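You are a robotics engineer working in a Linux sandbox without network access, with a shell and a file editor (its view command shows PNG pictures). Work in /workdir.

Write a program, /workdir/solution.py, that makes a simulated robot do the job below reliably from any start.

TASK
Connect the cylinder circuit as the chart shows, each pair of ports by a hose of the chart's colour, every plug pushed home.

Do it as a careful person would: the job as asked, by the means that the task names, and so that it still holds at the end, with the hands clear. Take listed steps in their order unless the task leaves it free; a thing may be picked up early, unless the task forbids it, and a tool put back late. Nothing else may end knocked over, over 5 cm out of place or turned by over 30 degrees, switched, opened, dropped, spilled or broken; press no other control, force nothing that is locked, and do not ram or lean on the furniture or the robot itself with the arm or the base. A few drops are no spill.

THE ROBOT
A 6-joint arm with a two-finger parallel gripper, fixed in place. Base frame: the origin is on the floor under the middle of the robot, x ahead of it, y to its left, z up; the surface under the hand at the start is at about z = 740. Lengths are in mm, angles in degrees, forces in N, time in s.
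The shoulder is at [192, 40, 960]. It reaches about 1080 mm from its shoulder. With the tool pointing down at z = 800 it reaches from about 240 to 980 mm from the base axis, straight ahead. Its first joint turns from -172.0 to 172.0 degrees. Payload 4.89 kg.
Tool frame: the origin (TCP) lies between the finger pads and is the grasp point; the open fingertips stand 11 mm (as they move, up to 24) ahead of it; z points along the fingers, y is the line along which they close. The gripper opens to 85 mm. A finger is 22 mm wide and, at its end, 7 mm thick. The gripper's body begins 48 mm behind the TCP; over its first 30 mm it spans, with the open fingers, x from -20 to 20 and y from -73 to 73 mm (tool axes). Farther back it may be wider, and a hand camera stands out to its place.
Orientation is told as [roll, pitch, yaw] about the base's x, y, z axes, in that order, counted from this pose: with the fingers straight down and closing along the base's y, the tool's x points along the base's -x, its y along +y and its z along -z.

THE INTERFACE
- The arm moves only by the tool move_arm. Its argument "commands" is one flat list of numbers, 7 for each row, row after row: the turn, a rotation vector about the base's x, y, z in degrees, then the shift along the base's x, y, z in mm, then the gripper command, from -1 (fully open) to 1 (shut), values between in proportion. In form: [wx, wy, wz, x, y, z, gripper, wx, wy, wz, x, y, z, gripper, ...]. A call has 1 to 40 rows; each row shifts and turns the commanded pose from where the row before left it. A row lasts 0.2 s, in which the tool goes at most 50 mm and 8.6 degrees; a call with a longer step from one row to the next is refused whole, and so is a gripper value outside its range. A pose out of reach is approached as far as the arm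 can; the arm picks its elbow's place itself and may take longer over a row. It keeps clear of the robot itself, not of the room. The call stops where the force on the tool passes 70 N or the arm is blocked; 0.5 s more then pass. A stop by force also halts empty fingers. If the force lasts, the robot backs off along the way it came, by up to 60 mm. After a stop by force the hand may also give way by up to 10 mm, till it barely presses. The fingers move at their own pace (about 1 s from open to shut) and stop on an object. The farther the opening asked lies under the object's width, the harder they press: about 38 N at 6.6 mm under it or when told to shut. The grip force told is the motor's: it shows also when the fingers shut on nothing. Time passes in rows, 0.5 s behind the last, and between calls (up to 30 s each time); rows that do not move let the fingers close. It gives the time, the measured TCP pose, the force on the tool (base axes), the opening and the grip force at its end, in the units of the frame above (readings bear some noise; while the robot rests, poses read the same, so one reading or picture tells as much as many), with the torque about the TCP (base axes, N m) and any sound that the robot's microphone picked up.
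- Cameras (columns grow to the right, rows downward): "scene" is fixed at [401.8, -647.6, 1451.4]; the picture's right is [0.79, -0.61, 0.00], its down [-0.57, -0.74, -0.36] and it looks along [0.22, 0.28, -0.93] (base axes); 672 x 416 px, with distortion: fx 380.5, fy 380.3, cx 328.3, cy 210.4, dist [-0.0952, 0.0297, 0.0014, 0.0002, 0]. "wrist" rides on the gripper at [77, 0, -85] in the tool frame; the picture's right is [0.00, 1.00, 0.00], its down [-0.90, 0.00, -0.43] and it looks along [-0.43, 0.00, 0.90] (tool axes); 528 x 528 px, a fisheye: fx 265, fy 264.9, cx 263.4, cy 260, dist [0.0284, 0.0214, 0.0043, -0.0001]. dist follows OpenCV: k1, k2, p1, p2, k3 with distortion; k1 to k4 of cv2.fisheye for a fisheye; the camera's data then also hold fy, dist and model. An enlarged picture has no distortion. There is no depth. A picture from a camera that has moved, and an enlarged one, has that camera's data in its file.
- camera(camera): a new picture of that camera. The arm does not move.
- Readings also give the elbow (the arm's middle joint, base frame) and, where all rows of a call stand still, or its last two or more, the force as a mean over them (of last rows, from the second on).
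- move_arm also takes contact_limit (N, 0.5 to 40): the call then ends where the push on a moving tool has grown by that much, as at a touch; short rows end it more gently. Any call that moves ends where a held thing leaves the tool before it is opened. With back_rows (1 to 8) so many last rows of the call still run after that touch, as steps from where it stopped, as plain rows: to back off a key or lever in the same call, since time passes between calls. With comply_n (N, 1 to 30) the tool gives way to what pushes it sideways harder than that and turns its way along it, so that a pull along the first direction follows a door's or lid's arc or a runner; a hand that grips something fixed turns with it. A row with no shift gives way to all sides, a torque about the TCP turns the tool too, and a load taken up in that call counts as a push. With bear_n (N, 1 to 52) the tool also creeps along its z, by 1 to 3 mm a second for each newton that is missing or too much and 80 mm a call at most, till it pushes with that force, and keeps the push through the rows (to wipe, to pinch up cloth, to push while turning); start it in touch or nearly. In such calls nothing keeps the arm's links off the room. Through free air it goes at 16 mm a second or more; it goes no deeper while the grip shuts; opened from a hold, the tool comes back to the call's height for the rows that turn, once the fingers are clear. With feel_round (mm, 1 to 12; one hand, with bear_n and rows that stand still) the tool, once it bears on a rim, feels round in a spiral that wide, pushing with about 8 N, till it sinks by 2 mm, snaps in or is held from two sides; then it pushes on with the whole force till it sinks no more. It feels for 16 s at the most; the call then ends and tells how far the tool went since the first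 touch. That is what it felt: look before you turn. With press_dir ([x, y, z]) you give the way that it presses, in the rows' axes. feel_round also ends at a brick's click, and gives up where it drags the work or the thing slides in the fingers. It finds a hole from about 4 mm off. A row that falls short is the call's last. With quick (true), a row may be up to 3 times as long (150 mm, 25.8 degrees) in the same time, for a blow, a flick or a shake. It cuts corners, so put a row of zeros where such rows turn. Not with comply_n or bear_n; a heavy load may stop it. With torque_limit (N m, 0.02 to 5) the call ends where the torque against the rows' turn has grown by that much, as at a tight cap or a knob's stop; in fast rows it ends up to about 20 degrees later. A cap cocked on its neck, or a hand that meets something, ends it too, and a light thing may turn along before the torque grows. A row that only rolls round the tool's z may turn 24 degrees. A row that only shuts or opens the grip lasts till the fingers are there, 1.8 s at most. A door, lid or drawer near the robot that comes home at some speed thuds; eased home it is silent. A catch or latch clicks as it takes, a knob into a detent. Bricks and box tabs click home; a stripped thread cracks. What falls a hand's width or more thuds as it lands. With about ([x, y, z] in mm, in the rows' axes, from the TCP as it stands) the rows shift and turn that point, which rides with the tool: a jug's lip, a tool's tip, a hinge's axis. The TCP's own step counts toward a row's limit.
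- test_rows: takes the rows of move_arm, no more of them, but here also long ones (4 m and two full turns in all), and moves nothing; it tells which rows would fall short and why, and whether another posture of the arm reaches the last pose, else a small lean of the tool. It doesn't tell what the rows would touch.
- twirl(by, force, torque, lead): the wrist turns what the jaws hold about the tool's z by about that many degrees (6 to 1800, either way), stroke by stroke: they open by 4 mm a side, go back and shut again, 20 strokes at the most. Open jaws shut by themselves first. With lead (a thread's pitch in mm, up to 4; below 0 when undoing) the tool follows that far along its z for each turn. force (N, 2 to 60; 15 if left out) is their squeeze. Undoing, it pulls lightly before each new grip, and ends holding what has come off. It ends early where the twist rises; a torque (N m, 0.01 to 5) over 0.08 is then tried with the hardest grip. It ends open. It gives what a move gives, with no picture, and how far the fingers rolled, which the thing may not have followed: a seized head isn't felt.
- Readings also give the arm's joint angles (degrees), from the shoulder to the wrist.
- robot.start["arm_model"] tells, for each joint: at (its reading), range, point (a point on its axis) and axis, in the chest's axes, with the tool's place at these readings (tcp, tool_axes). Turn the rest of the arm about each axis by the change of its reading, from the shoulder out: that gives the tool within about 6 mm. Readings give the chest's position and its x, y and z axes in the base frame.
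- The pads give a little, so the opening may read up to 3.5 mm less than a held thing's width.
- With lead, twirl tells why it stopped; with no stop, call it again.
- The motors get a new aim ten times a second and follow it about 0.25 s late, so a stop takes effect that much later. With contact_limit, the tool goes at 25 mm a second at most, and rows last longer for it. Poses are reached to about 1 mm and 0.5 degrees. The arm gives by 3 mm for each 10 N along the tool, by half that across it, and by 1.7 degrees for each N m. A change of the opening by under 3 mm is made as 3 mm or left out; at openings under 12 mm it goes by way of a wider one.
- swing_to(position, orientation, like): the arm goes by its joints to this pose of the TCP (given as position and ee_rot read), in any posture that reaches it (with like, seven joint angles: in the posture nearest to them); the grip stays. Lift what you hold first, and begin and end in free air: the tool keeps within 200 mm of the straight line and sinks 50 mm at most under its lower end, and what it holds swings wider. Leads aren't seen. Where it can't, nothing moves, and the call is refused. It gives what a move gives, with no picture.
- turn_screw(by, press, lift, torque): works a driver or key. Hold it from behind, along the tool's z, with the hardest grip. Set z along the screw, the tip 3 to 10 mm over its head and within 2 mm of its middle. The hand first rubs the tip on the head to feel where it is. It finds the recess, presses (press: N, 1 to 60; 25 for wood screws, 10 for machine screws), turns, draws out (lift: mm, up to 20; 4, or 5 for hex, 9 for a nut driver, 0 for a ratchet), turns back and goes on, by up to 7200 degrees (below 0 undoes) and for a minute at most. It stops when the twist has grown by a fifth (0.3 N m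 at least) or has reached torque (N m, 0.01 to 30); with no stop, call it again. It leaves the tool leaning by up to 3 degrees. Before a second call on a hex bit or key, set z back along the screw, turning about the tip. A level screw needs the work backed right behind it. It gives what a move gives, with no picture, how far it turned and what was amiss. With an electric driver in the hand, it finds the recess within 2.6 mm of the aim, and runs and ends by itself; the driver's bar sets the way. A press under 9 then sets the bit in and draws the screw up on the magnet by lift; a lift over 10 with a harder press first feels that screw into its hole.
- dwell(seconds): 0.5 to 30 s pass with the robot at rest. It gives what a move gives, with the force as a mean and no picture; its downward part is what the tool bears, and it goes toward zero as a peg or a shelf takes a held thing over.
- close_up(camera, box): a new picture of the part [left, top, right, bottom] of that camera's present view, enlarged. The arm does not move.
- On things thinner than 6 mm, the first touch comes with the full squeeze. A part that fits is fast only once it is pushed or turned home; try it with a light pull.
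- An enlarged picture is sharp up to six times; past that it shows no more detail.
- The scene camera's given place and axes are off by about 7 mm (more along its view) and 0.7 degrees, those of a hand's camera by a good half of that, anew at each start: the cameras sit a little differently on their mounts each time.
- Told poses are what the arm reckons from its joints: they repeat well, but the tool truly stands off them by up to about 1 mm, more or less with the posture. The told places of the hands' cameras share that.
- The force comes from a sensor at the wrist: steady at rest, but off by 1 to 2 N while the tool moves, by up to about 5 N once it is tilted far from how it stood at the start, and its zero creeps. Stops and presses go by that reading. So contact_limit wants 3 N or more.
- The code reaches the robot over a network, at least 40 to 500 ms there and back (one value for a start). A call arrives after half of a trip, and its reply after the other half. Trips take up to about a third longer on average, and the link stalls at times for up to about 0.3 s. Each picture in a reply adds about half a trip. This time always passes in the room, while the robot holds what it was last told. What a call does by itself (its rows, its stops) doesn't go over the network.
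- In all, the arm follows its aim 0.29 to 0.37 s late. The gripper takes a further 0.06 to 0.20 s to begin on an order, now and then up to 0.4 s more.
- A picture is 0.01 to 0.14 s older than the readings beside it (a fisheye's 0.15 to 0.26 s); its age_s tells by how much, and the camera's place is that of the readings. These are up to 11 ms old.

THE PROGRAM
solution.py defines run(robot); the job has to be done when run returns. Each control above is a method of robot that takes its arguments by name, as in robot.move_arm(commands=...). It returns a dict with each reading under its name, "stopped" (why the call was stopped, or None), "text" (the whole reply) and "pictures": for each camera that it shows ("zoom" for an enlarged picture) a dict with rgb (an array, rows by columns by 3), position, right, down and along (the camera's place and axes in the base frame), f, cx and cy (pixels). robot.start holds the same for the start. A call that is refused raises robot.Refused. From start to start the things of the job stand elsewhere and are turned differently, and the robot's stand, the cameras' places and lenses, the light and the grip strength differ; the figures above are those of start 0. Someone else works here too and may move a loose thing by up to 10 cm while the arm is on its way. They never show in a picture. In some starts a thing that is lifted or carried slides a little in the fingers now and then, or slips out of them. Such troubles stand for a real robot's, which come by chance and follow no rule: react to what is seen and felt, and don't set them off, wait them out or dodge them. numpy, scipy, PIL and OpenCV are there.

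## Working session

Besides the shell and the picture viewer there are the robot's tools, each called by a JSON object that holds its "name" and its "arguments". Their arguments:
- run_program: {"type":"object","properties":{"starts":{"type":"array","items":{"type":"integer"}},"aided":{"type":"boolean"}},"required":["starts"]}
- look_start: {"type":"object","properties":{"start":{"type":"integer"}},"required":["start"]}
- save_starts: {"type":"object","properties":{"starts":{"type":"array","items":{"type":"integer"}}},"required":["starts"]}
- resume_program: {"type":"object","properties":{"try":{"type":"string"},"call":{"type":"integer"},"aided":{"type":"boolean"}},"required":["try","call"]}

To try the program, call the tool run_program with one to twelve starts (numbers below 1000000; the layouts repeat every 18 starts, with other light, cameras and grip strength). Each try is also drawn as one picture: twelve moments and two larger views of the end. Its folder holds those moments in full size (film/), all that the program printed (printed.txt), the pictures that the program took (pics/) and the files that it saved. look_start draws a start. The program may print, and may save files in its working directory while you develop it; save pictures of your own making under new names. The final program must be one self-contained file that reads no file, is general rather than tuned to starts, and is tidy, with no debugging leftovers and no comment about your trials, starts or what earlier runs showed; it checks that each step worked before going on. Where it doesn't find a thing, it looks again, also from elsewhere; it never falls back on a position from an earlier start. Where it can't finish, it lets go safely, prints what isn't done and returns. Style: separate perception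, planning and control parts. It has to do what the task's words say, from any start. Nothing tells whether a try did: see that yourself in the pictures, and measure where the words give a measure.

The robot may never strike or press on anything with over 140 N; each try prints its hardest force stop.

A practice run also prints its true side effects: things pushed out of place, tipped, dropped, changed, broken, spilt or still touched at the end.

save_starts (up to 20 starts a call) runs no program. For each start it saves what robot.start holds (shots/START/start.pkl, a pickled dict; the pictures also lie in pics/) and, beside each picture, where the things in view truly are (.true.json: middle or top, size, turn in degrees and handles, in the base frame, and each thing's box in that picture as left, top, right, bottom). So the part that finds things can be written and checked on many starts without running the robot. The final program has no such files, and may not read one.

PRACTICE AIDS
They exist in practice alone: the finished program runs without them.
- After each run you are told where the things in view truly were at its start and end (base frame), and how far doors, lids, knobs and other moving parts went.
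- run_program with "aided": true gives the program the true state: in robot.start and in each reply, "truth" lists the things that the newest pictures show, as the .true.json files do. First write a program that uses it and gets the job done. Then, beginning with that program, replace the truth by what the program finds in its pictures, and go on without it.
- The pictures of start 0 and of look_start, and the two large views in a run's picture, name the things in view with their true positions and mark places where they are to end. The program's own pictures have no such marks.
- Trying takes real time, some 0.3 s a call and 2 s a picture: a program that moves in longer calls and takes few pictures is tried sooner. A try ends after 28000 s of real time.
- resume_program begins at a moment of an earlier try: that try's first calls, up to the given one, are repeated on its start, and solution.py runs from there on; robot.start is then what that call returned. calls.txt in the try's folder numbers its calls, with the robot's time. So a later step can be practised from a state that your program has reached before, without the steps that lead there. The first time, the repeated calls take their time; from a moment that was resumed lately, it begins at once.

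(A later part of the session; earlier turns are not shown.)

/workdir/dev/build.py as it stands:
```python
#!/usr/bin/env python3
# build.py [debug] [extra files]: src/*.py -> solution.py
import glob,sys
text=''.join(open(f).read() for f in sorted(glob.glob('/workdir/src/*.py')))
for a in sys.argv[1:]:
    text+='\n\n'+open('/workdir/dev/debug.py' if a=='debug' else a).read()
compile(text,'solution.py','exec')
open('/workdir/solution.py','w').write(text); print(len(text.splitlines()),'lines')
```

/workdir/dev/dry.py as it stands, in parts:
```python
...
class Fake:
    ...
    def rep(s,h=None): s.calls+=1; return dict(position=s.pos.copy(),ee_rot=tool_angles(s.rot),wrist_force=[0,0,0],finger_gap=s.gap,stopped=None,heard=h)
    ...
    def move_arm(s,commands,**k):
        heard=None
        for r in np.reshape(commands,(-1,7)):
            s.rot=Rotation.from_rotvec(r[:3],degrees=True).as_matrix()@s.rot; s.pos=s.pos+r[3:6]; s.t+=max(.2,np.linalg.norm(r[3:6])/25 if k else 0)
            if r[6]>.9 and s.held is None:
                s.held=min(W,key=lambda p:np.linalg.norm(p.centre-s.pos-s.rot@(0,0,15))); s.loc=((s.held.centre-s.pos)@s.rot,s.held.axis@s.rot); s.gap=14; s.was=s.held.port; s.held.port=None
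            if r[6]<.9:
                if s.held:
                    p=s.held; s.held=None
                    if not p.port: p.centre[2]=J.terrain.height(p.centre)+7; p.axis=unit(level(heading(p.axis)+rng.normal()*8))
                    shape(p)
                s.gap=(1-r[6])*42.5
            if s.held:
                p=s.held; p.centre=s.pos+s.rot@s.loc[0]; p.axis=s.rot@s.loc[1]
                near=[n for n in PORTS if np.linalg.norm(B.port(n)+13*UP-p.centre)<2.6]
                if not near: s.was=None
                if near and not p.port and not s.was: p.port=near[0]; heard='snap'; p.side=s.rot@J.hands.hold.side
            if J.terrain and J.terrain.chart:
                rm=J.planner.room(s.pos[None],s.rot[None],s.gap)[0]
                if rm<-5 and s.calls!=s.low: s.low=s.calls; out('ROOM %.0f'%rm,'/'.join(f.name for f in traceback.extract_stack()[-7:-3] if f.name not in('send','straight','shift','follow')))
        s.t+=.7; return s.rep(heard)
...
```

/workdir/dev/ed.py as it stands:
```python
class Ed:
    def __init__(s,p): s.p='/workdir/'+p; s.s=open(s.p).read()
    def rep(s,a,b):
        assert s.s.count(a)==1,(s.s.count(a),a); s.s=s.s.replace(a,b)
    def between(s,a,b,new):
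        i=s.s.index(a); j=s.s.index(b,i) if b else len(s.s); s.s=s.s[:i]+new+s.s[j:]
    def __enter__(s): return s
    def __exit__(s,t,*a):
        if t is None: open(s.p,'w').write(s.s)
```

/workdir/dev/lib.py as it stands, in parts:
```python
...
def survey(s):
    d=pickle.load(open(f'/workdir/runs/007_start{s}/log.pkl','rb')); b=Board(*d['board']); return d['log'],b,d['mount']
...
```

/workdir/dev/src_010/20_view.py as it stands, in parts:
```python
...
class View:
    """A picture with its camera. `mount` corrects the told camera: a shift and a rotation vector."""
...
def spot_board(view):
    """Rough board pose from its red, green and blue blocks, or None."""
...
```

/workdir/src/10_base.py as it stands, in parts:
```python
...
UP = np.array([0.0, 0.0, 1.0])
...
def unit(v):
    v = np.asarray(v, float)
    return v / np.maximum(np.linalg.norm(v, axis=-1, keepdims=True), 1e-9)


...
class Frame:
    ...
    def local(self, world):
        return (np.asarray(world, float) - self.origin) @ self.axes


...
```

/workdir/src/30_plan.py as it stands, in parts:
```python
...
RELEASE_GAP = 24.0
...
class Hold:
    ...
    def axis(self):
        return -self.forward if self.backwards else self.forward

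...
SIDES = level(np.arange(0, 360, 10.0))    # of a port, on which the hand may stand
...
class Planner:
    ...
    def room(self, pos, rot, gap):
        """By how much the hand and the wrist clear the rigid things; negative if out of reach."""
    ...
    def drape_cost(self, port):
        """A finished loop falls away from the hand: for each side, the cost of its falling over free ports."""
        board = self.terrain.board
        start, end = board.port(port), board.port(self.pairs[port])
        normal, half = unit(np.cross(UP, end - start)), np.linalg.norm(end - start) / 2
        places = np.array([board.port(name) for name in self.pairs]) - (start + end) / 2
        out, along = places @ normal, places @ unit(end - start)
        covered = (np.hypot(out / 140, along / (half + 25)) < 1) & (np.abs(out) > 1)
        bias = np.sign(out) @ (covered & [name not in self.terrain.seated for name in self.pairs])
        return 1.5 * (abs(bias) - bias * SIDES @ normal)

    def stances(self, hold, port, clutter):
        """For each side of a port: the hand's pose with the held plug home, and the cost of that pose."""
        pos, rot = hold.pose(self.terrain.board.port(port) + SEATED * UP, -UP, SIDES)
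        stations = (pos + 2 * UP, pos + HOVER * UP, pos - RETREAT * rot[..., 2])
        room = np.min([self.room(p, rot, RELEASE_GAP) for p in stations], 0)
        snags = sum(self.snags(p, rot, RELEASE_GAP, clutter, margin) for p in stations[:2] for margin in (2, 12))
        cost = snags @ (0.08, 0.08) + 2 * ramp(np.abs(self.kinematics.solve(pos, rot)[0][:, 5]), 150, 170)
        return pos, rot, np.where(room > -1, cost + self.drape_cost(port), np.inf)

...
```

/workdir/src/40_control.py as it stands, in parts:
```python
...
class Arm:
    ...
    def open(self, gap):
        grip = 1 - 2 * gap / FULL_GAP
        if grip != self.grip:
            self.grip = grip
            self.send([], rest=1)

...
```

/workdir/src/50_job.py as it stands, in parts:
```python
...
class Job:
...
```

```bash
cd /workdir && python3 - <<'E'
exec(open('dev/ed.py').read())
with Ed('dev/dry.py') as e:
    e.rep("s.loc=((s.held.centre-s.pos)@s.rot,s.held.axis@s.rot)","s.loc=((s.held.centre-s.pos)@s.rot*(1,0,1),unit(s.held.axis@s.rot*(1,0,1)))")
with Ed('src/30_plan.py') as e:
    e.rep("return 1.5 * (abs(bias) - bias * SIDES @ normal)","return 0.5 * (abs(bias) - bias * SIDES @ normal)")
    e.rep("        room = np.min([self.room(p, rot, RELEASE_GAP) for p in stations], 0)\n","        room = np.min([self.room(p, rot, RELEASE_GAP) for p in stations] + [self.room(pos - UP, rot, 14) + 2], 0)\n")
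E
export OMP_NUM_THREADS=1 OPENBLAS_NUM_THREADS=1; time (seq 0 17 | xargs -P2 -n1 python3 dev/dry.py 2>&1 | sed -E 's/  +/ /g; s/valve /v/g; s/green /g/g; s/red /r/g')
```

```text
1 (25, -660) steps 14 t1114 cpu24 | v4 phi145 tw0 (-202, 160) h-35 A h175 | B phi5 tw-20 (281, 167) h-154 v2 h-54 | v1 phi24 tw-19 (194, 53) h-135 P2 h-34 | g2 phi125 tw20 (-239, 174) h-75 v14 h115 ROOM -inf advance/let_go | v12 phi45 tw-40 (214, 159) h-94 r2 h-5 | g1 phi145 tw79 (-244, 77) h-114 P1 h-95 | r1 phi-5 tw-39 (320, -45) h-145 P3 h-85 
0 (127, -567) steps 15 t1128 cpu26 PUT (-224, 137) | v4 phi155 tw20 (-212, 139) h-45 A h174 | B phi5 tw-20 (279, 141) h-154 v2 h-64 | v1 phi24 tw-20 (149, 70) h-134 P2 h-35 | v14 phi165 tw59 (-230, 65) h-74 g2 h-145 | v12 phi45 tw-40 (183, 150) h-94 r2 h-4 | g1 phi-175 tw60 (-300, -29) h-55 P1 h-84 | r1 phi-5 tw-40 (322, -34) h-144 P3 h-104 
2 (6, -569) steps 14 t1082 cpu24 | v4 phi175 tw0 (-234, 57) h-5 A h-174 | B phi5 tw-20 (281, 167) h-154 v2 h-54 | v1 phi25 tw-19 (194, 53) h-135 P2 h-34 | g2 phi-175 tw79 (-293, 20) h-74 v14 h-35 | v12 phi45 tw-40 (214, 159) h-94 r2 h-14 | g1 phi145 tw79 (-244, 77) h-114 P1 h-114 | r1 phi-5 tw-40 (320, -45) h-144 P3 h-65 
3 (71, -575) steps 14 t1091 cpu25 | v4 phi155 tw19 (-206, 127) h-44 A h175 | B phi5 tw-20 (281, 167) h-154 v2 h-54 | v1 phi24 tw-19 (194, 53) h-135 P2 h-35 | v14 phi155 tw60 (-211, 101) h-85 g2 h-155 | v12 phi45 tw-40 (214, 159) h-94 r2 h-5 | g1 phi145 tw79 (-244, 77) h-114 P1 h-95 | r1 phi-5 tw-39 (320, -45) h-145 P3 h-65 
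4 (166, -609) steps 14 t1117 cpu25 | A phi175 tw59 (-279, 146) h-64 v4 h-104 | B phi5 tw-20 (281, 167) h-154 v2 h-54 | v1 phi24 tw-20 (194, 53) h-134 P2 h-34 | g2 phi-145 tw-39 (-282, -91) h74 ROOM -inf advance/let_go v14 h-35 | v12 phi45 tw-40 (214, 159) h-94 r2 h-5 | g1 phi135 tw80 (-223, 93) h-125 P1 h-75 | r1 phi-5 tw-39 (320, -45) h-145 P3 h-95 
5 (118, -550) steps 14 t1116 cpu25 | A phi175 tw59 (-279, 146) h-64 v4 h-105 | B phi5 tw-19 (281, 167) h-155 v2 h-54 | v1 phi24 tw-20 (194, 53) h-134 P2 h-34 | g2 phi-145 tw-39 (-282, -91) h74 v14 h-34 | v12 phi45 tw-39 (214, 159) h-95 r2 h-5 | g1 phi135 tw80 (-223, 93) h-125 P1 h-84 | r1 phi-5 tw-39 (320, -45) h-145 P3 h-94 
6 (94, -575) steps 14 t1107 cpu26 | A phi-175 tw60 (-279, 116) h-55 v4 h-95 | B phi5 tw-19 (281, 167) h-155 v2 h-54 | v1 phi24 tw-19 (194, 53) h-135 P2 h-34 | g2 phi-175 tw80 (-293, 20) h-75 v14 h-34 | v12 phi45 tw-39 (214, 159) h-95 r2 h-5 | g1 phi145 tw79 (-244, 77) h-114 P1 h-95 | r1 phi-5 tw-39 (320, -45) h-145 P3 h-65 
7 (126, -554) steps 14 t1084 cpu26 | v4 phi145 tw0 (-202, 160) h-34 A h175 | B phi5 tw-19 (281, 167) h-155 v2 h-54 | v1 phi24 tw-20 (194, 53) h-134 P2 h-34 | v14 phi165 tw59 (-224, 75) h-74 g2 h-155 | v12 phi45 tw-40 (214, 159) h-94 r2 h-5 | g1 phi145 tw79 (-244, 77) h-114 P1 h-95 | r1 phi-5 tw-39 (320, -45) h-145 P3 h-84 
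9 (104, -510) steps 14 t1081 cpu25 | v4 phi155 tw19 (-206, 127) h-44 A h175 | B phi5 tw-20 (281, 167) h-154 v2 h-54 | v1 phi25 tw-20 (194, 53) h-134 P2 h-25 | v14 phi165 tw60 (-224, 75) h-75 g2 h-155 | v12 phi45 tw-40 (214, 159) h-94 r2 h-4 | g1 phi145 tw79 (-244, 77) h-114 P1 h-115 | r1 phi-5 tw-39 (320, -45) h-145 P3 h-34 
Not done: the black hose from v4 to A.
8 (11, -625) steps 33 t1359 cpu32 !! the plug cannot be gripped !! the plug cannot be gripped !! the plug cannot be gripped ROOM -inf advance/let_go !! the plug cannot be gripped !! the plug cannot be gripped !! the plug cannot be gripped ROOM -inf advance/let_go !! the plug cannot be gripped | B phi5 tw-39 (249, 164) h-135 v2 h-54 | v1 phi155 tw20 (-200, 81) h-45 P2 h-144 | v14 phi-175 tw19 (-269, 39) h-14 g2 h-174 | v12 phi45 tw-39 (192, 144) h-95 r2 h-4 | g1 phi-165 tw59 (-330, -63) h-44 P1 h-75 | r1 phi-5 tw-40 (312, -57) h-144 P3 h-94 !! the plug cannot be gripped !! the plug cannot be gripped ROOM -inf advance/let_go !! the plug cannot be gripped !! the plug cannot be gripped !! the plug cannot be gripped ROOM -inf advance/let_go !! the plug cannot be gripped !! the plug cannot be gripped !! the plug cannot be gripped ROOM -inf advance/let_go !! the plug cannot be gripped !! the plug cannot be gripped !! the plug cannot be gripped ROOM -inf advance/let_go !! the plug cannot be gripped !! the plug cannot be gripped !! the plug cannot be gripped ROOM -inf advance/let_go
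10 (48, -612) steps 14 t1101 cpu24 | v4 phi155 tw20 (-206, 127) h-45 A h175 | B phi5 tw-20 (281, 167) h-154 v2 h-55 | v1 phi24 tw-20 (194, 53) h-134 P2 h-35 | g2 phi-175 tw79 (-293, 20) h-74 v14 h-35 | v12 phi45 tw-39 (214, 159) h-95 r2 h-5 | g1 phi-175 tw59 (-303, -22) h-54 P1 h-74 | r1 phi-5 tw-40 (320, -45) h-144 P3 h-85 
11 (55, -680) steps 14 t1120 cpu24 | v4 phi155 tw20 (-206, 127) h-45 A h175 ROOM -inf advance/let_go | B phi5 tw-19 (281, 167) h-155 v2 h-54 | v1 phi24 tw-19 (194, 53) h-135 P2 h-35 | g2 phi-175 tw80 (-293, 20) h-75 v14 h-35 | v12 phi45 tw-40 (214, 159) h-94 r2 h-5 | g1 phi145 tw79 (-244, 77) h-114 P1 h-95 | r1 phi-15 tw-59 (305, -70) h-135 P3 h-105 
12 (160, -726) steps 14 t1134 cpu25 ROOM -inf pick/travel swing | v4 phi155 tw20 (-206, 127) h-45 A h-154 ROOM -inf advance/let_go | B phi15 tw0 (284, 203) h-164 v2 h-54 | v1 phi24 tw-19 (194, 53) h-135 P2 h-34 | g2 phi-165 tw0 (-334, -34) h15 v14 h-34 | v12 phi45 tw-40 (214, 159) h-94 r2 h-4 | g1 phi145 tw80 (-244, 77) h-115 P1 h-95 | r1 phi-5 tw-39 (320, -45) h-145 P3 h-94 
13 (26, -706) steps 15 t1168 cpu26 PUT (-259, 160) | v4 phi145 tw0 (-206, 174) h-34 A h-175 | B phi5 tw-20 (279, 141) h-154 v2 h-64 | v1 phi24 tw-20 (149, 70) h-134 P2 h-44 | v14 phi155 tw59 (-219, 92) h-84 g2 h-154 | v12 phi45 tw-40 (183, 150) h-94 r2 h-4 | g1 phi145 tw80 (-246, 69) h-115 P1 h-84 | r1 phi-5 tw-39 (322, -34) h-145 P3 h-95 
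14 (218, -504) steps 15 t1136 cpu26 PUT (-220, 159) | v4 phi145 tw0 (-206, 174) h-35 A h174 | B phi5 tw-20 (279, 141) h-154 v2 h-64 | v1 phi24 tw-19 (149, 70) h-135 P2 h-14 | v14 phi155 tw59 (-219, 92) h-84 g2 h-154 | v12 phi45 tw-40 (183, 150) h-94 r2 h5 | g1 phi145 tw79 (-246, 69) h-114 P1 h-95 | r1 phi-5 tw-40 (322, -34) h-144 P3 h-104 
15 (158, -609) steps 14 t1109 cpu25 | v4 phi155 tw19 (-206, 127) h-44 A h175 ROOM -inf advance/let_go | B phi5 tw-20 (281, 167) h-154 v2 h-54 | v1 phi24 tw-20 (194, 53) h-134 P2 h-34 | g2 phi-145 tw-39 (-282, -91) h74 ROOM -inf advance/let_go v14 h-34 | v12 phi45 tw-39 (214, 159) h-95 r2 h-5 | g1 phi135 tw80 (-223, 93) h-125 P1 h-75 | r1 phi-5 tw-39 (320, -45) h-145 P3 h-94 
16 (168, -669) steps 15 t1151 cpu25 PUT (-220, 119) | v4 phi155 tw20 (-212, 139) h-45 A h-174 ROOM -inf advance/let_go | B phi5 tw-19 (279, 141) h-155 v2 h-64 | v1 phi24 tw-20 (149, 70) h-134 P2 h-44 | v14 phi145 tw40 (-215, 121) h-75 g2 h-165 | v12 phi45 tw-39 (183, 150) h-95 r2 h5 | g1 phi145 tw79 (-246, 69) h-114 P1 h-84 | r1 phi-5 tw-39 (322, -34) h-145 P3 h-95 
17 (163, -554) steps 14 t1099 cpu24 | v4 phi145 tw0 (-202, 160) h-35 A h175 | B phi5 tw-19 (281, 167) h-155 v2 h-54 | v1 phi24 tw-19 (194, 53) h-135 P2 h-34 | v14 phi165 tw59 (-224, 75) h-74 g2 h-155 | v12 phi45 tw-39 (214, 159) h-95 r2 h-5 | g1 phi145 tw80 (-244, 77) h-115 P1 h-95 | r1 phi-5 tw-40 (320, -45) h-144 P3 h-104 
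real	4m3.873s
user	7m43.492s
sys	0m16.191s
```

```bash
cd /workdir && python3 dev/build.py debug
python3 - <<'E'
exec(open('/workdir/dev/lib.py').read())
import json
for S in (8,):
    st=pickle.load(open(f'/workdir/shots/{S}/start.pkl','rb')); B=spot_board(View(st['pictures']['scene'])) or spot_board(View(st['pictures']['wrist'])); print(B); B.yaw=-135.
    for t in json.load(open(f'/workdir/shots/{S}/pics/000_scene.true.json'))['things']: print(t['name'],B.local(t['centre']).round(),t.get('yaw'))
    log,b,m=survey(8); print(b)
E
```

```text
2130 lines
Board(origin=array([ 510.21, -434.55,  788.2 ]), yaw=np.float64(-135.82369129957448))
blue hose [-350. -174.  -45.] None
blue hose plug [-251. -165.  -41.] 153.0
blue hose plug [-265. -122.  -41.] 153.0
yellow hose [-360.  -55.  -45.] None
yellow hose plug [-264.  -75.  -41.] -43.0
yellow hose plug [-265.  -31.  -41.] 135.0
blue hose [-385.   59.  -45.] None
blue hose plug [-287.   43.  -41.] -37.0
blue hose plug [-290.   87.  -41.] 138.0
black hose [-308.  250.  -45.] None
black hose plug [-216.  212.  -41.] -53.0
black hose plug [-208.  255.  -41.] 124.0
blue hose [ 350. -122.  -45.] None
blue hose plug [ 253. -141.  -41.] 126.0
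blue hose plug [254. -97. -41.] 132.0
yellow hose [363. -13. -45.] None
Board(origin=array([ 503.58, -433.11,  790.56]), yaw=np.float64(-135.07178624885333))
```

View /workdir/shots/8/pics/000_scene.png

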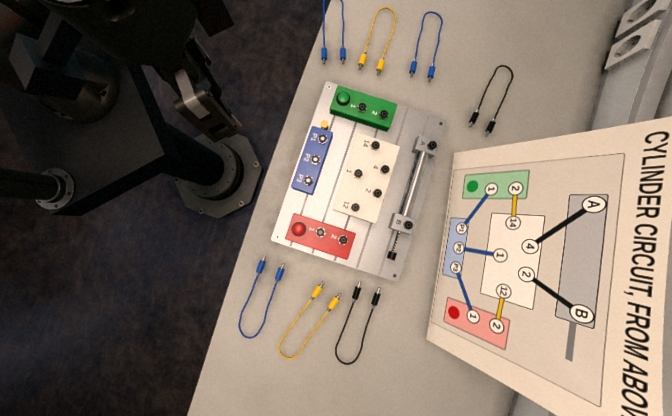

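```bash
cd /workdir && wc -l src/* && ls dev runs | head -100
```

```text
   169 src/10_base.py
   115 src/15_world.py
   195 src/20_view.py
   266 src/25_detect.py
    82 src/27_hand.py
   502 src/30_plan.py
   249 src/40_control.py
   143 src/45_eyes.py
   315 src/50_job.py
  2036 total
dev:
ba.py
ba0.pkl
base.py
build.py
collect.py
debug.py
dry.py
ed.py
exp.py
fits.pkl
lg
lib.py
m.py
mont.py
ms0.png
ms1.png
ms2.png
mw0.png
mw1.png
mw2.png
o.png
o1.png
o2.png
old_hand.py
ov
pics.py
rect.py
src_010
t_case.py
t_det.py
t_fit.py
t_fit2.py
t_flop.py
t_held.py
t_held2.py
t_land.py
t_lay.py
t_loops.py
t_push.py
t_seat.py
t_spot.py
t_truth.py
x_edge.py
x_lay.py

runs:
002_start1
003_start0
004_start0
005_start0
006_start0
007_start0
007_start1
007_start12
007_start17
007_start2
007_start4
007_start7
007_start8
008_start0
009_start0
009_start1
009_start12
009_start2
010_start1
010_start12
010_start17
010_start2
010_start4
010_start7
011_start2
```

```bash
cd /workdir && cat src/50_job.py
```

```text
# =============================================================================
# The job
# =============================================================================

PROBES = (((0, 0), (1.6, 0), (-1.6, 0)),
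          ((0, 0), (0.8, 1.4), (-0.8, -1.4), (-0.8, 1.4), (0.8, -1.4), (3, 0), (-3, 0)))
PROUD = 1.7                       # a plug that stands higher than this is not home
PATIENCE = 7                      # steps on one link before the others get their turn


class Job:
    def __init__(self, robot):
        self.arm = Arm(robot)
        self.planner = Planner(Kinematics(robot.start), None)
        self.hands = Hands(self.arm, self.planner)
        self.eyes = Eyes(self.hands)
        self.links = []               # (port, port, colour)
        self.lying = {}               # link -> its hose as last seen, as clutter
        self.heights = {}             # port -> how far its plug was seen to be from home
        self.steps = Counter()        # link -> the steps taken on it
        self.stuck = Counter()        # link -> those since one of its plugs last went in
        self.reviewed = 0             # the sounds up to here are dealt with

    @property
    def terrain(self):
        return self.planner.terrain

    def run(self):
        try:
            self.arm.open(RELEASE_GAP)
            persist(self.eyes.find_board)
            self.links = working_order(persist(self.eyes.find_chart))
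            self.planner.pairs = {a: b for link in self.links for a, b in (link[:2], link[1::-1])}
            self.take_stock([(-300, 40), (300, 40)])
            while self.missing() and min(self.steps[link] for link in self.missing()) < 3 * PATIENCE:
                self.advance(min(self.missing(), key=lambda link: self.steps[link] // PATIENCE))
        except Setback as setback:
            print(f"Not done: {setback}.")
        for a, b, colour in self.missing():
            print(f"Not done: the {colour} hose from {a} to {b}.")

    def missing(self):
        return [link for link in self.links if len(self.done(link)) < 2 or self.proud(link)]

    def done(self, link):
        return [port for port in link[:2] if port in self.terrain.seated]

    def proud(self, link):
        return [port for port in self.done(link) if self.heights.get(port, 0) > PROUD]

    def daring(self, link):
        """How far to stray from the best plans, which grows as they fail."""
        return int(np.clip(self.steps[link] - len(self.done(link)) - 2, 0, 5))

    def others(self, link, plugs=()):
        """The clutter of all hoses but a link's own, with that of some plugs just seen."""
        return merged([clutter_of(plugs), *(rows for other, rows in self.lying.items() if other != link)])

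    def around(self, link, plugs, plug):
        """The clutter round a plug that is to be taken: what was just seen, and the other links' loops."""
        loops = (rows for other, rows in self.lying.items() if other != link and self.done(other))
        return merged([clutter_of(plugs, plug), *loops])

    def advance(self, link):
        """Take the next step on a link."""
        self.steps[link] += 1
        self.stuck[link] += 1
        try:
            if not self.done(link):
                self.first_end(link)
            elif len(self.done(link)) == 2:
                self.reseat(link, self.proud(link)[0])
            elif self.stuck[link] % 4:
                self.second_end(link)
            else:
                self.lay_anew(link)
        except Setback as setback:
            self.recover(setback)
        self.hands.let_go()
        if len(self.done(link)) == 2 or self.arm.heard("pop", self.reviewed):
            self.review()

    def recover(self, setback):
        if self.hands.hold is not None:
            self.hands.lower()

    def review(self):
        """Look the board over: which plugs have come out again or are not home, and how the hoses stand."""
        if self.arm.heard("pop", self.reviewed) or not self.missing():
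            self.heights = {}
        self.reviewed = len(self.arm.sounds)
        open_ports, views = self.eyes.overview()
        if len(views) < 2:
            return
        for port in list(self.terrain.seated):
            if port not in open_ports and port not in self.heights:
                self.heights[port] = self.eyes.seat_height(port, views)
            if port in open_ports or self.heights[port] is None:
                self.terrain.seat(port, None)
        plugs = {plug.port: plug for plug in Sight(views, self.terrain).survey()}
        for link in self.links:
            if self.done(link):
                self.lying[link] = hose_of(*(plugs[port] for port in self.done(link)))

    def take_stock(self, places):
        """Share the hoses that lie about out among the links that are not begun."""
        board, found = self.terrain.board, []
        for u, v in places:
            found += [plug for plug in self.eyes.survey(board.world((u, v, -45)), 240) if is_free(plug)]
        hoses = []
        for plug in sorted(found, key=lambda plug: -plug.sureness):
            rows = hose_of(plug)
            if all(plug.colour != other.colour or off_clutter(plug.centre, known) > 10 for other, known in hoses):
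                hoses.append((plug, rows))
        self.lying.update(share_out(board, [link for link in self.links if not self.done(link)], hoses))

    def find_hose(self, link):
        """All plugs seen round a link's hose, and that hose's own."""
        colour = link[2]
        if link not in self.lying:
            self.take_stock([(u, v) for u in (-300, 300) for v in (-60, 160)] + [(0, 0)])
        if link not in self.lying:
            raise Setback(f"no {colour} hose is found")
        target = middle(self.lying.pop(link))
        plugs = self.eyes.survey(target, 170, 40 * self.daring(link))
        doubt = any(other[2] == colour and len(self.done(other)) == 1 for other in self.links)
        ends = [p for p in plugs if p.colour == colour and is_free(p) and (p.partner or not doubt)]
        if not ends:
            raise Setback(f"the {colour} hose is not where it was")
        plug = min(ends, key=lambda p: np.linalg.norm(middle(hose_of(p)) - target) + 30 * (p.partner is None))
        self.lying[link] = hose_of(plug)
        return plugs, list(filter(None, (plug, plug.partner)))

    def find_loose_end(self, link):
        """All plugs seen round a half-connected hose, and its loose one."""
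        port, again = self.done(link)[0], (self.stuck[link] - 1) % 4
        target = self.terrain.board.port(port)
        if link in self.lying:
            known = self.lying[link][:, :3]
            target = (target + known[np.linalg.norm(known - target, axis=1).argmax()]) / 2
        plugs = self.eyes.survey(target, 170 + 35 * again, 40 * again)
        seated = next((p for p in plugs if p.port == port), None)
        if seated is not None and len(seated.hose) > 20:
            self.lying[link] = hose_of(seated)
        if seated is None or seated.partner is None or seated.partner.port:
            raise Setback(f"the other end of the {link[2]} hose is not found")
        return plugs, seated.partner

    def first_end(self, link):
        """Take a free hose by one plug and lay it from a port, or else move that plug somewhere handier."""
        planner, daring = self.planner, self.daring(link)
        plugs, ends = self.find_hose(link)
        others = self.others(link, [p for p in plugs if p not in ends])

        def effort(end):
            grasps = planner.grasps(end, PUSH_HOLDS, self.around(link, plugs, end), daring)
            reach = np.linalg.norm(end.centre - planner.kinematics.base)
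            risk = 2 * ramp(self.terrain.from_edge(end.centre), 90, 30)
            return risk + (grasps[0].cost if grasps else 50 + reach / 20)

        plug = (min if self.stuck[link] % 3 else max)(ends, key=effort)
        views = self.eyes.inspect(plug)
        clutter, tether = self.around(link, plugs, plug), other_end(plug)
        direct = planner.first_grasp(plug, link[:2], clutter, others, daring)
        self.pick(link, plug, direct or planner.relocation(plug, tether, clutter, others, daring), views)
        if not (direct and self.lay(link, others)):
            self.put_down(link, tether, others)

    def second_end(self, link):
        """Take a half-connected hose's loose plug to its port, or else move it somewhere handier."""
        planner, daring = self.planner, self.daring(link)
        plugs, plug = self.find_loose_end(link)
        port = self.planner.pairs[self.done(link)[0]]
        views = self.eyes.inspect(plug)
        others = self.others(link, [p for p in plugs if p not in (plug, plug.partner)])
        clutter, tether = self.around(link, plugs, plug), other_end(plug)
        direct = planner.second_grasp(plug, port, tether, clutter, others, daring)
        self.pick(link, plug, direct or planner.relocation(plug, tether, clutter, others, daring), views)
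        if not (direct and self.plug_in(link, port, tether, others)):
            self.put_down(link, tether, others)

    def lay_anew(self, link):
        """Draw a half-connected hose's seated plug out again and lay the hose out afresh."""
        port, others, daring = self.done(link)[0], self.others(link), self.daring(link)
        self.draw_out(link, port, lambda plug, clutter: self.planner.first_grasp(plug, link[:2], clutter, others, daring))
        if not self.lay(link, others):
            self.put_down(link, self.terrain.board.port(port), others)

    def reseat(self, link, port):
        """Draw out a plug that something keeps from going home, and put it in again from the side."""
        others, daring = self.others(link), self.daring(link)
        tether = self.terrain.seated_plug(self.planner.pairs[port]).at(-CONE_END)
        self.draw_out(link, port,
                      lambda plug, clutter: self.planner.second_grasp(plug, port, tether, clutter, others, daring))
        if not self.plug_in(link, port, tether, others, wary=True):
            self.put_down(link, tether, others)

    def draw_out(self, link, port, plan):
        """Take a port's plug with the grasp that `plan` finds for it among the clutter."""
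        plug, own = self.terrain.seated_plug(port), self.lying.get(link, merged([]))
        plug.centre += self.heights.get(port, 0) * UP
        clutter = merged([own[np.linalg.norm(own[:, :3] - plug.centre, axis=1) > 45], self.others(link)])
        self.terrain.seat(port, None)
        try:
            self.pick(link, plug, plan(plug, clutter), None)
        except Setback:
            if self.hands.hold is None:
                self.terrain.seat(port, plug.colour)
            raise
        self.reviewed = len(self.arm.sounds)

    def pick(self, link, plug, grasp, views):
        """Go to a plug, see once more where it is, take it and see how it is held."""
        if grasp is None:
            raise Setback("the plug cannot be gripped")
        self.arm.open(grasp.gap)
        self.hands.travel(grasp.above, grasp.rot)
        if views is not None:
            expected = plug.centre
            self.eyes.refit(plug, views + [self.eyes.snap(plug.centre, 35)])
            grasp.pos = grasp.pos + plug.centre - expected
        self.hands.take(grasp)
        if grasp.hold.pushable:
            self.eyes.check_hold()

    def lay(self, link, clutter):
        """Lay the held hose out from one of its ports and plug it in there; gives False if there is no way."""
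        hold = self.hands.hold
        plan = hold.pushable and self.planner.laying(self.arm.pose, hold, link[:2], clutter, self.daring(link))
        if not plan:
            return False
        port, spot, path = plan
        self.lying.pop(link, None)
        self.hands.move(*path)
        self.lying[link] = hose_between(self.terrain.board.port(port), spot)
        if not self.plug_in(link, port, spot, clutter, there=True):
            self.put_down(link, spot, clutter)
        return True

    def plug_in(self, link, port, tether, clutter, there=False, wary=False):
        """Bring the held plug to a port, unless it is there, and push it home; gives whether it snapped in."""
        arm, hands, eyes = self.arm, self.hands, self.eyes
        for offsets in PROBES:
            if not there:
                options = self.planner.insertions(hands.hold, port, tether, clutter, arm.pose, wary)
                if not (hands.hold.pushable and options):
                    break
                hands.carry(options, tether, clutter)
            eyes.check_hold()
            if hands.hold.pushable and hands.push_home(eyes.find_mouth(port), offsets):
                self.terrain.seat(port, link[2])
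                self.heights.pop(port, None)
                self.stuck[link] = 0
                return True
            there, wary = False, True
        return False

    def put_down(self, link, tether, clutter):
        self.hands.put_down(tether, clutter)
        self.lying[link] = hose_between(tether, self.arm.pos)


def persist(step, times=3):
    """The result of a step that may take more than one go."""
    for _ in range(times - 1):
        try:
            return step()
        except Setback:
            continue
    return step()


def is_free(plug):
    return not plug.port and not (plug.partner and plug.partner.port)


def other_end(plug):
    return plug.partner.at(-CONE_END) if plug.partner else plug.at(-80)


def hose_of(*plugs):
    """The clutter of one hose, from one or both of its plugs."""
    ends = np.array([[*plug.at(-CONE_END), HOSE_RADIUS] for plug in plugs])
    return merged([ends, clutter_of([*plugs, *(p.partner for p in plugs if p.partner and not p.partner.port)])])


def hose_between(start, end):
    return np.c_[np.linspace(start, end, 40), np.full(40, HOSE_RADIUS)]


def middle(clutter):
    return (clutter[:, :3].min(0) + clutter[:, :3].max(0)) / 2


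def working_order(links):
    """The links that reach the middle of the board before the others, each lot from the back to the front."""
    def rank(link):
        ports = np.array([PORTS[port] for port in link[:2]])
        return np.abs(ports[:, 0]).min() > 40, -ports[:, 1].sum()

    return sorted(links, key=rank)


def share_out(board, links, hoses):
    """For each link a hose of its colour, so that all in all they lie near their ports."""
    cost = np.array([[np.sum((middle(rows) - (board.port(a) + board.port(b)) / 2) ** 2)
                      + 1e5 * (plug.partner is None) + 1e7 * (plug.colour != colour)
                      for plug, rows in hoses] for a, b, colour in links]).reshape(len(links), len(hoses))
    return {links[i]: hoses[j][1] for i, j in zip(*linear_sum_assignment(cost)) if cost[i, j] < 1e7}


def run(robot):
    Job(robot).run()
```

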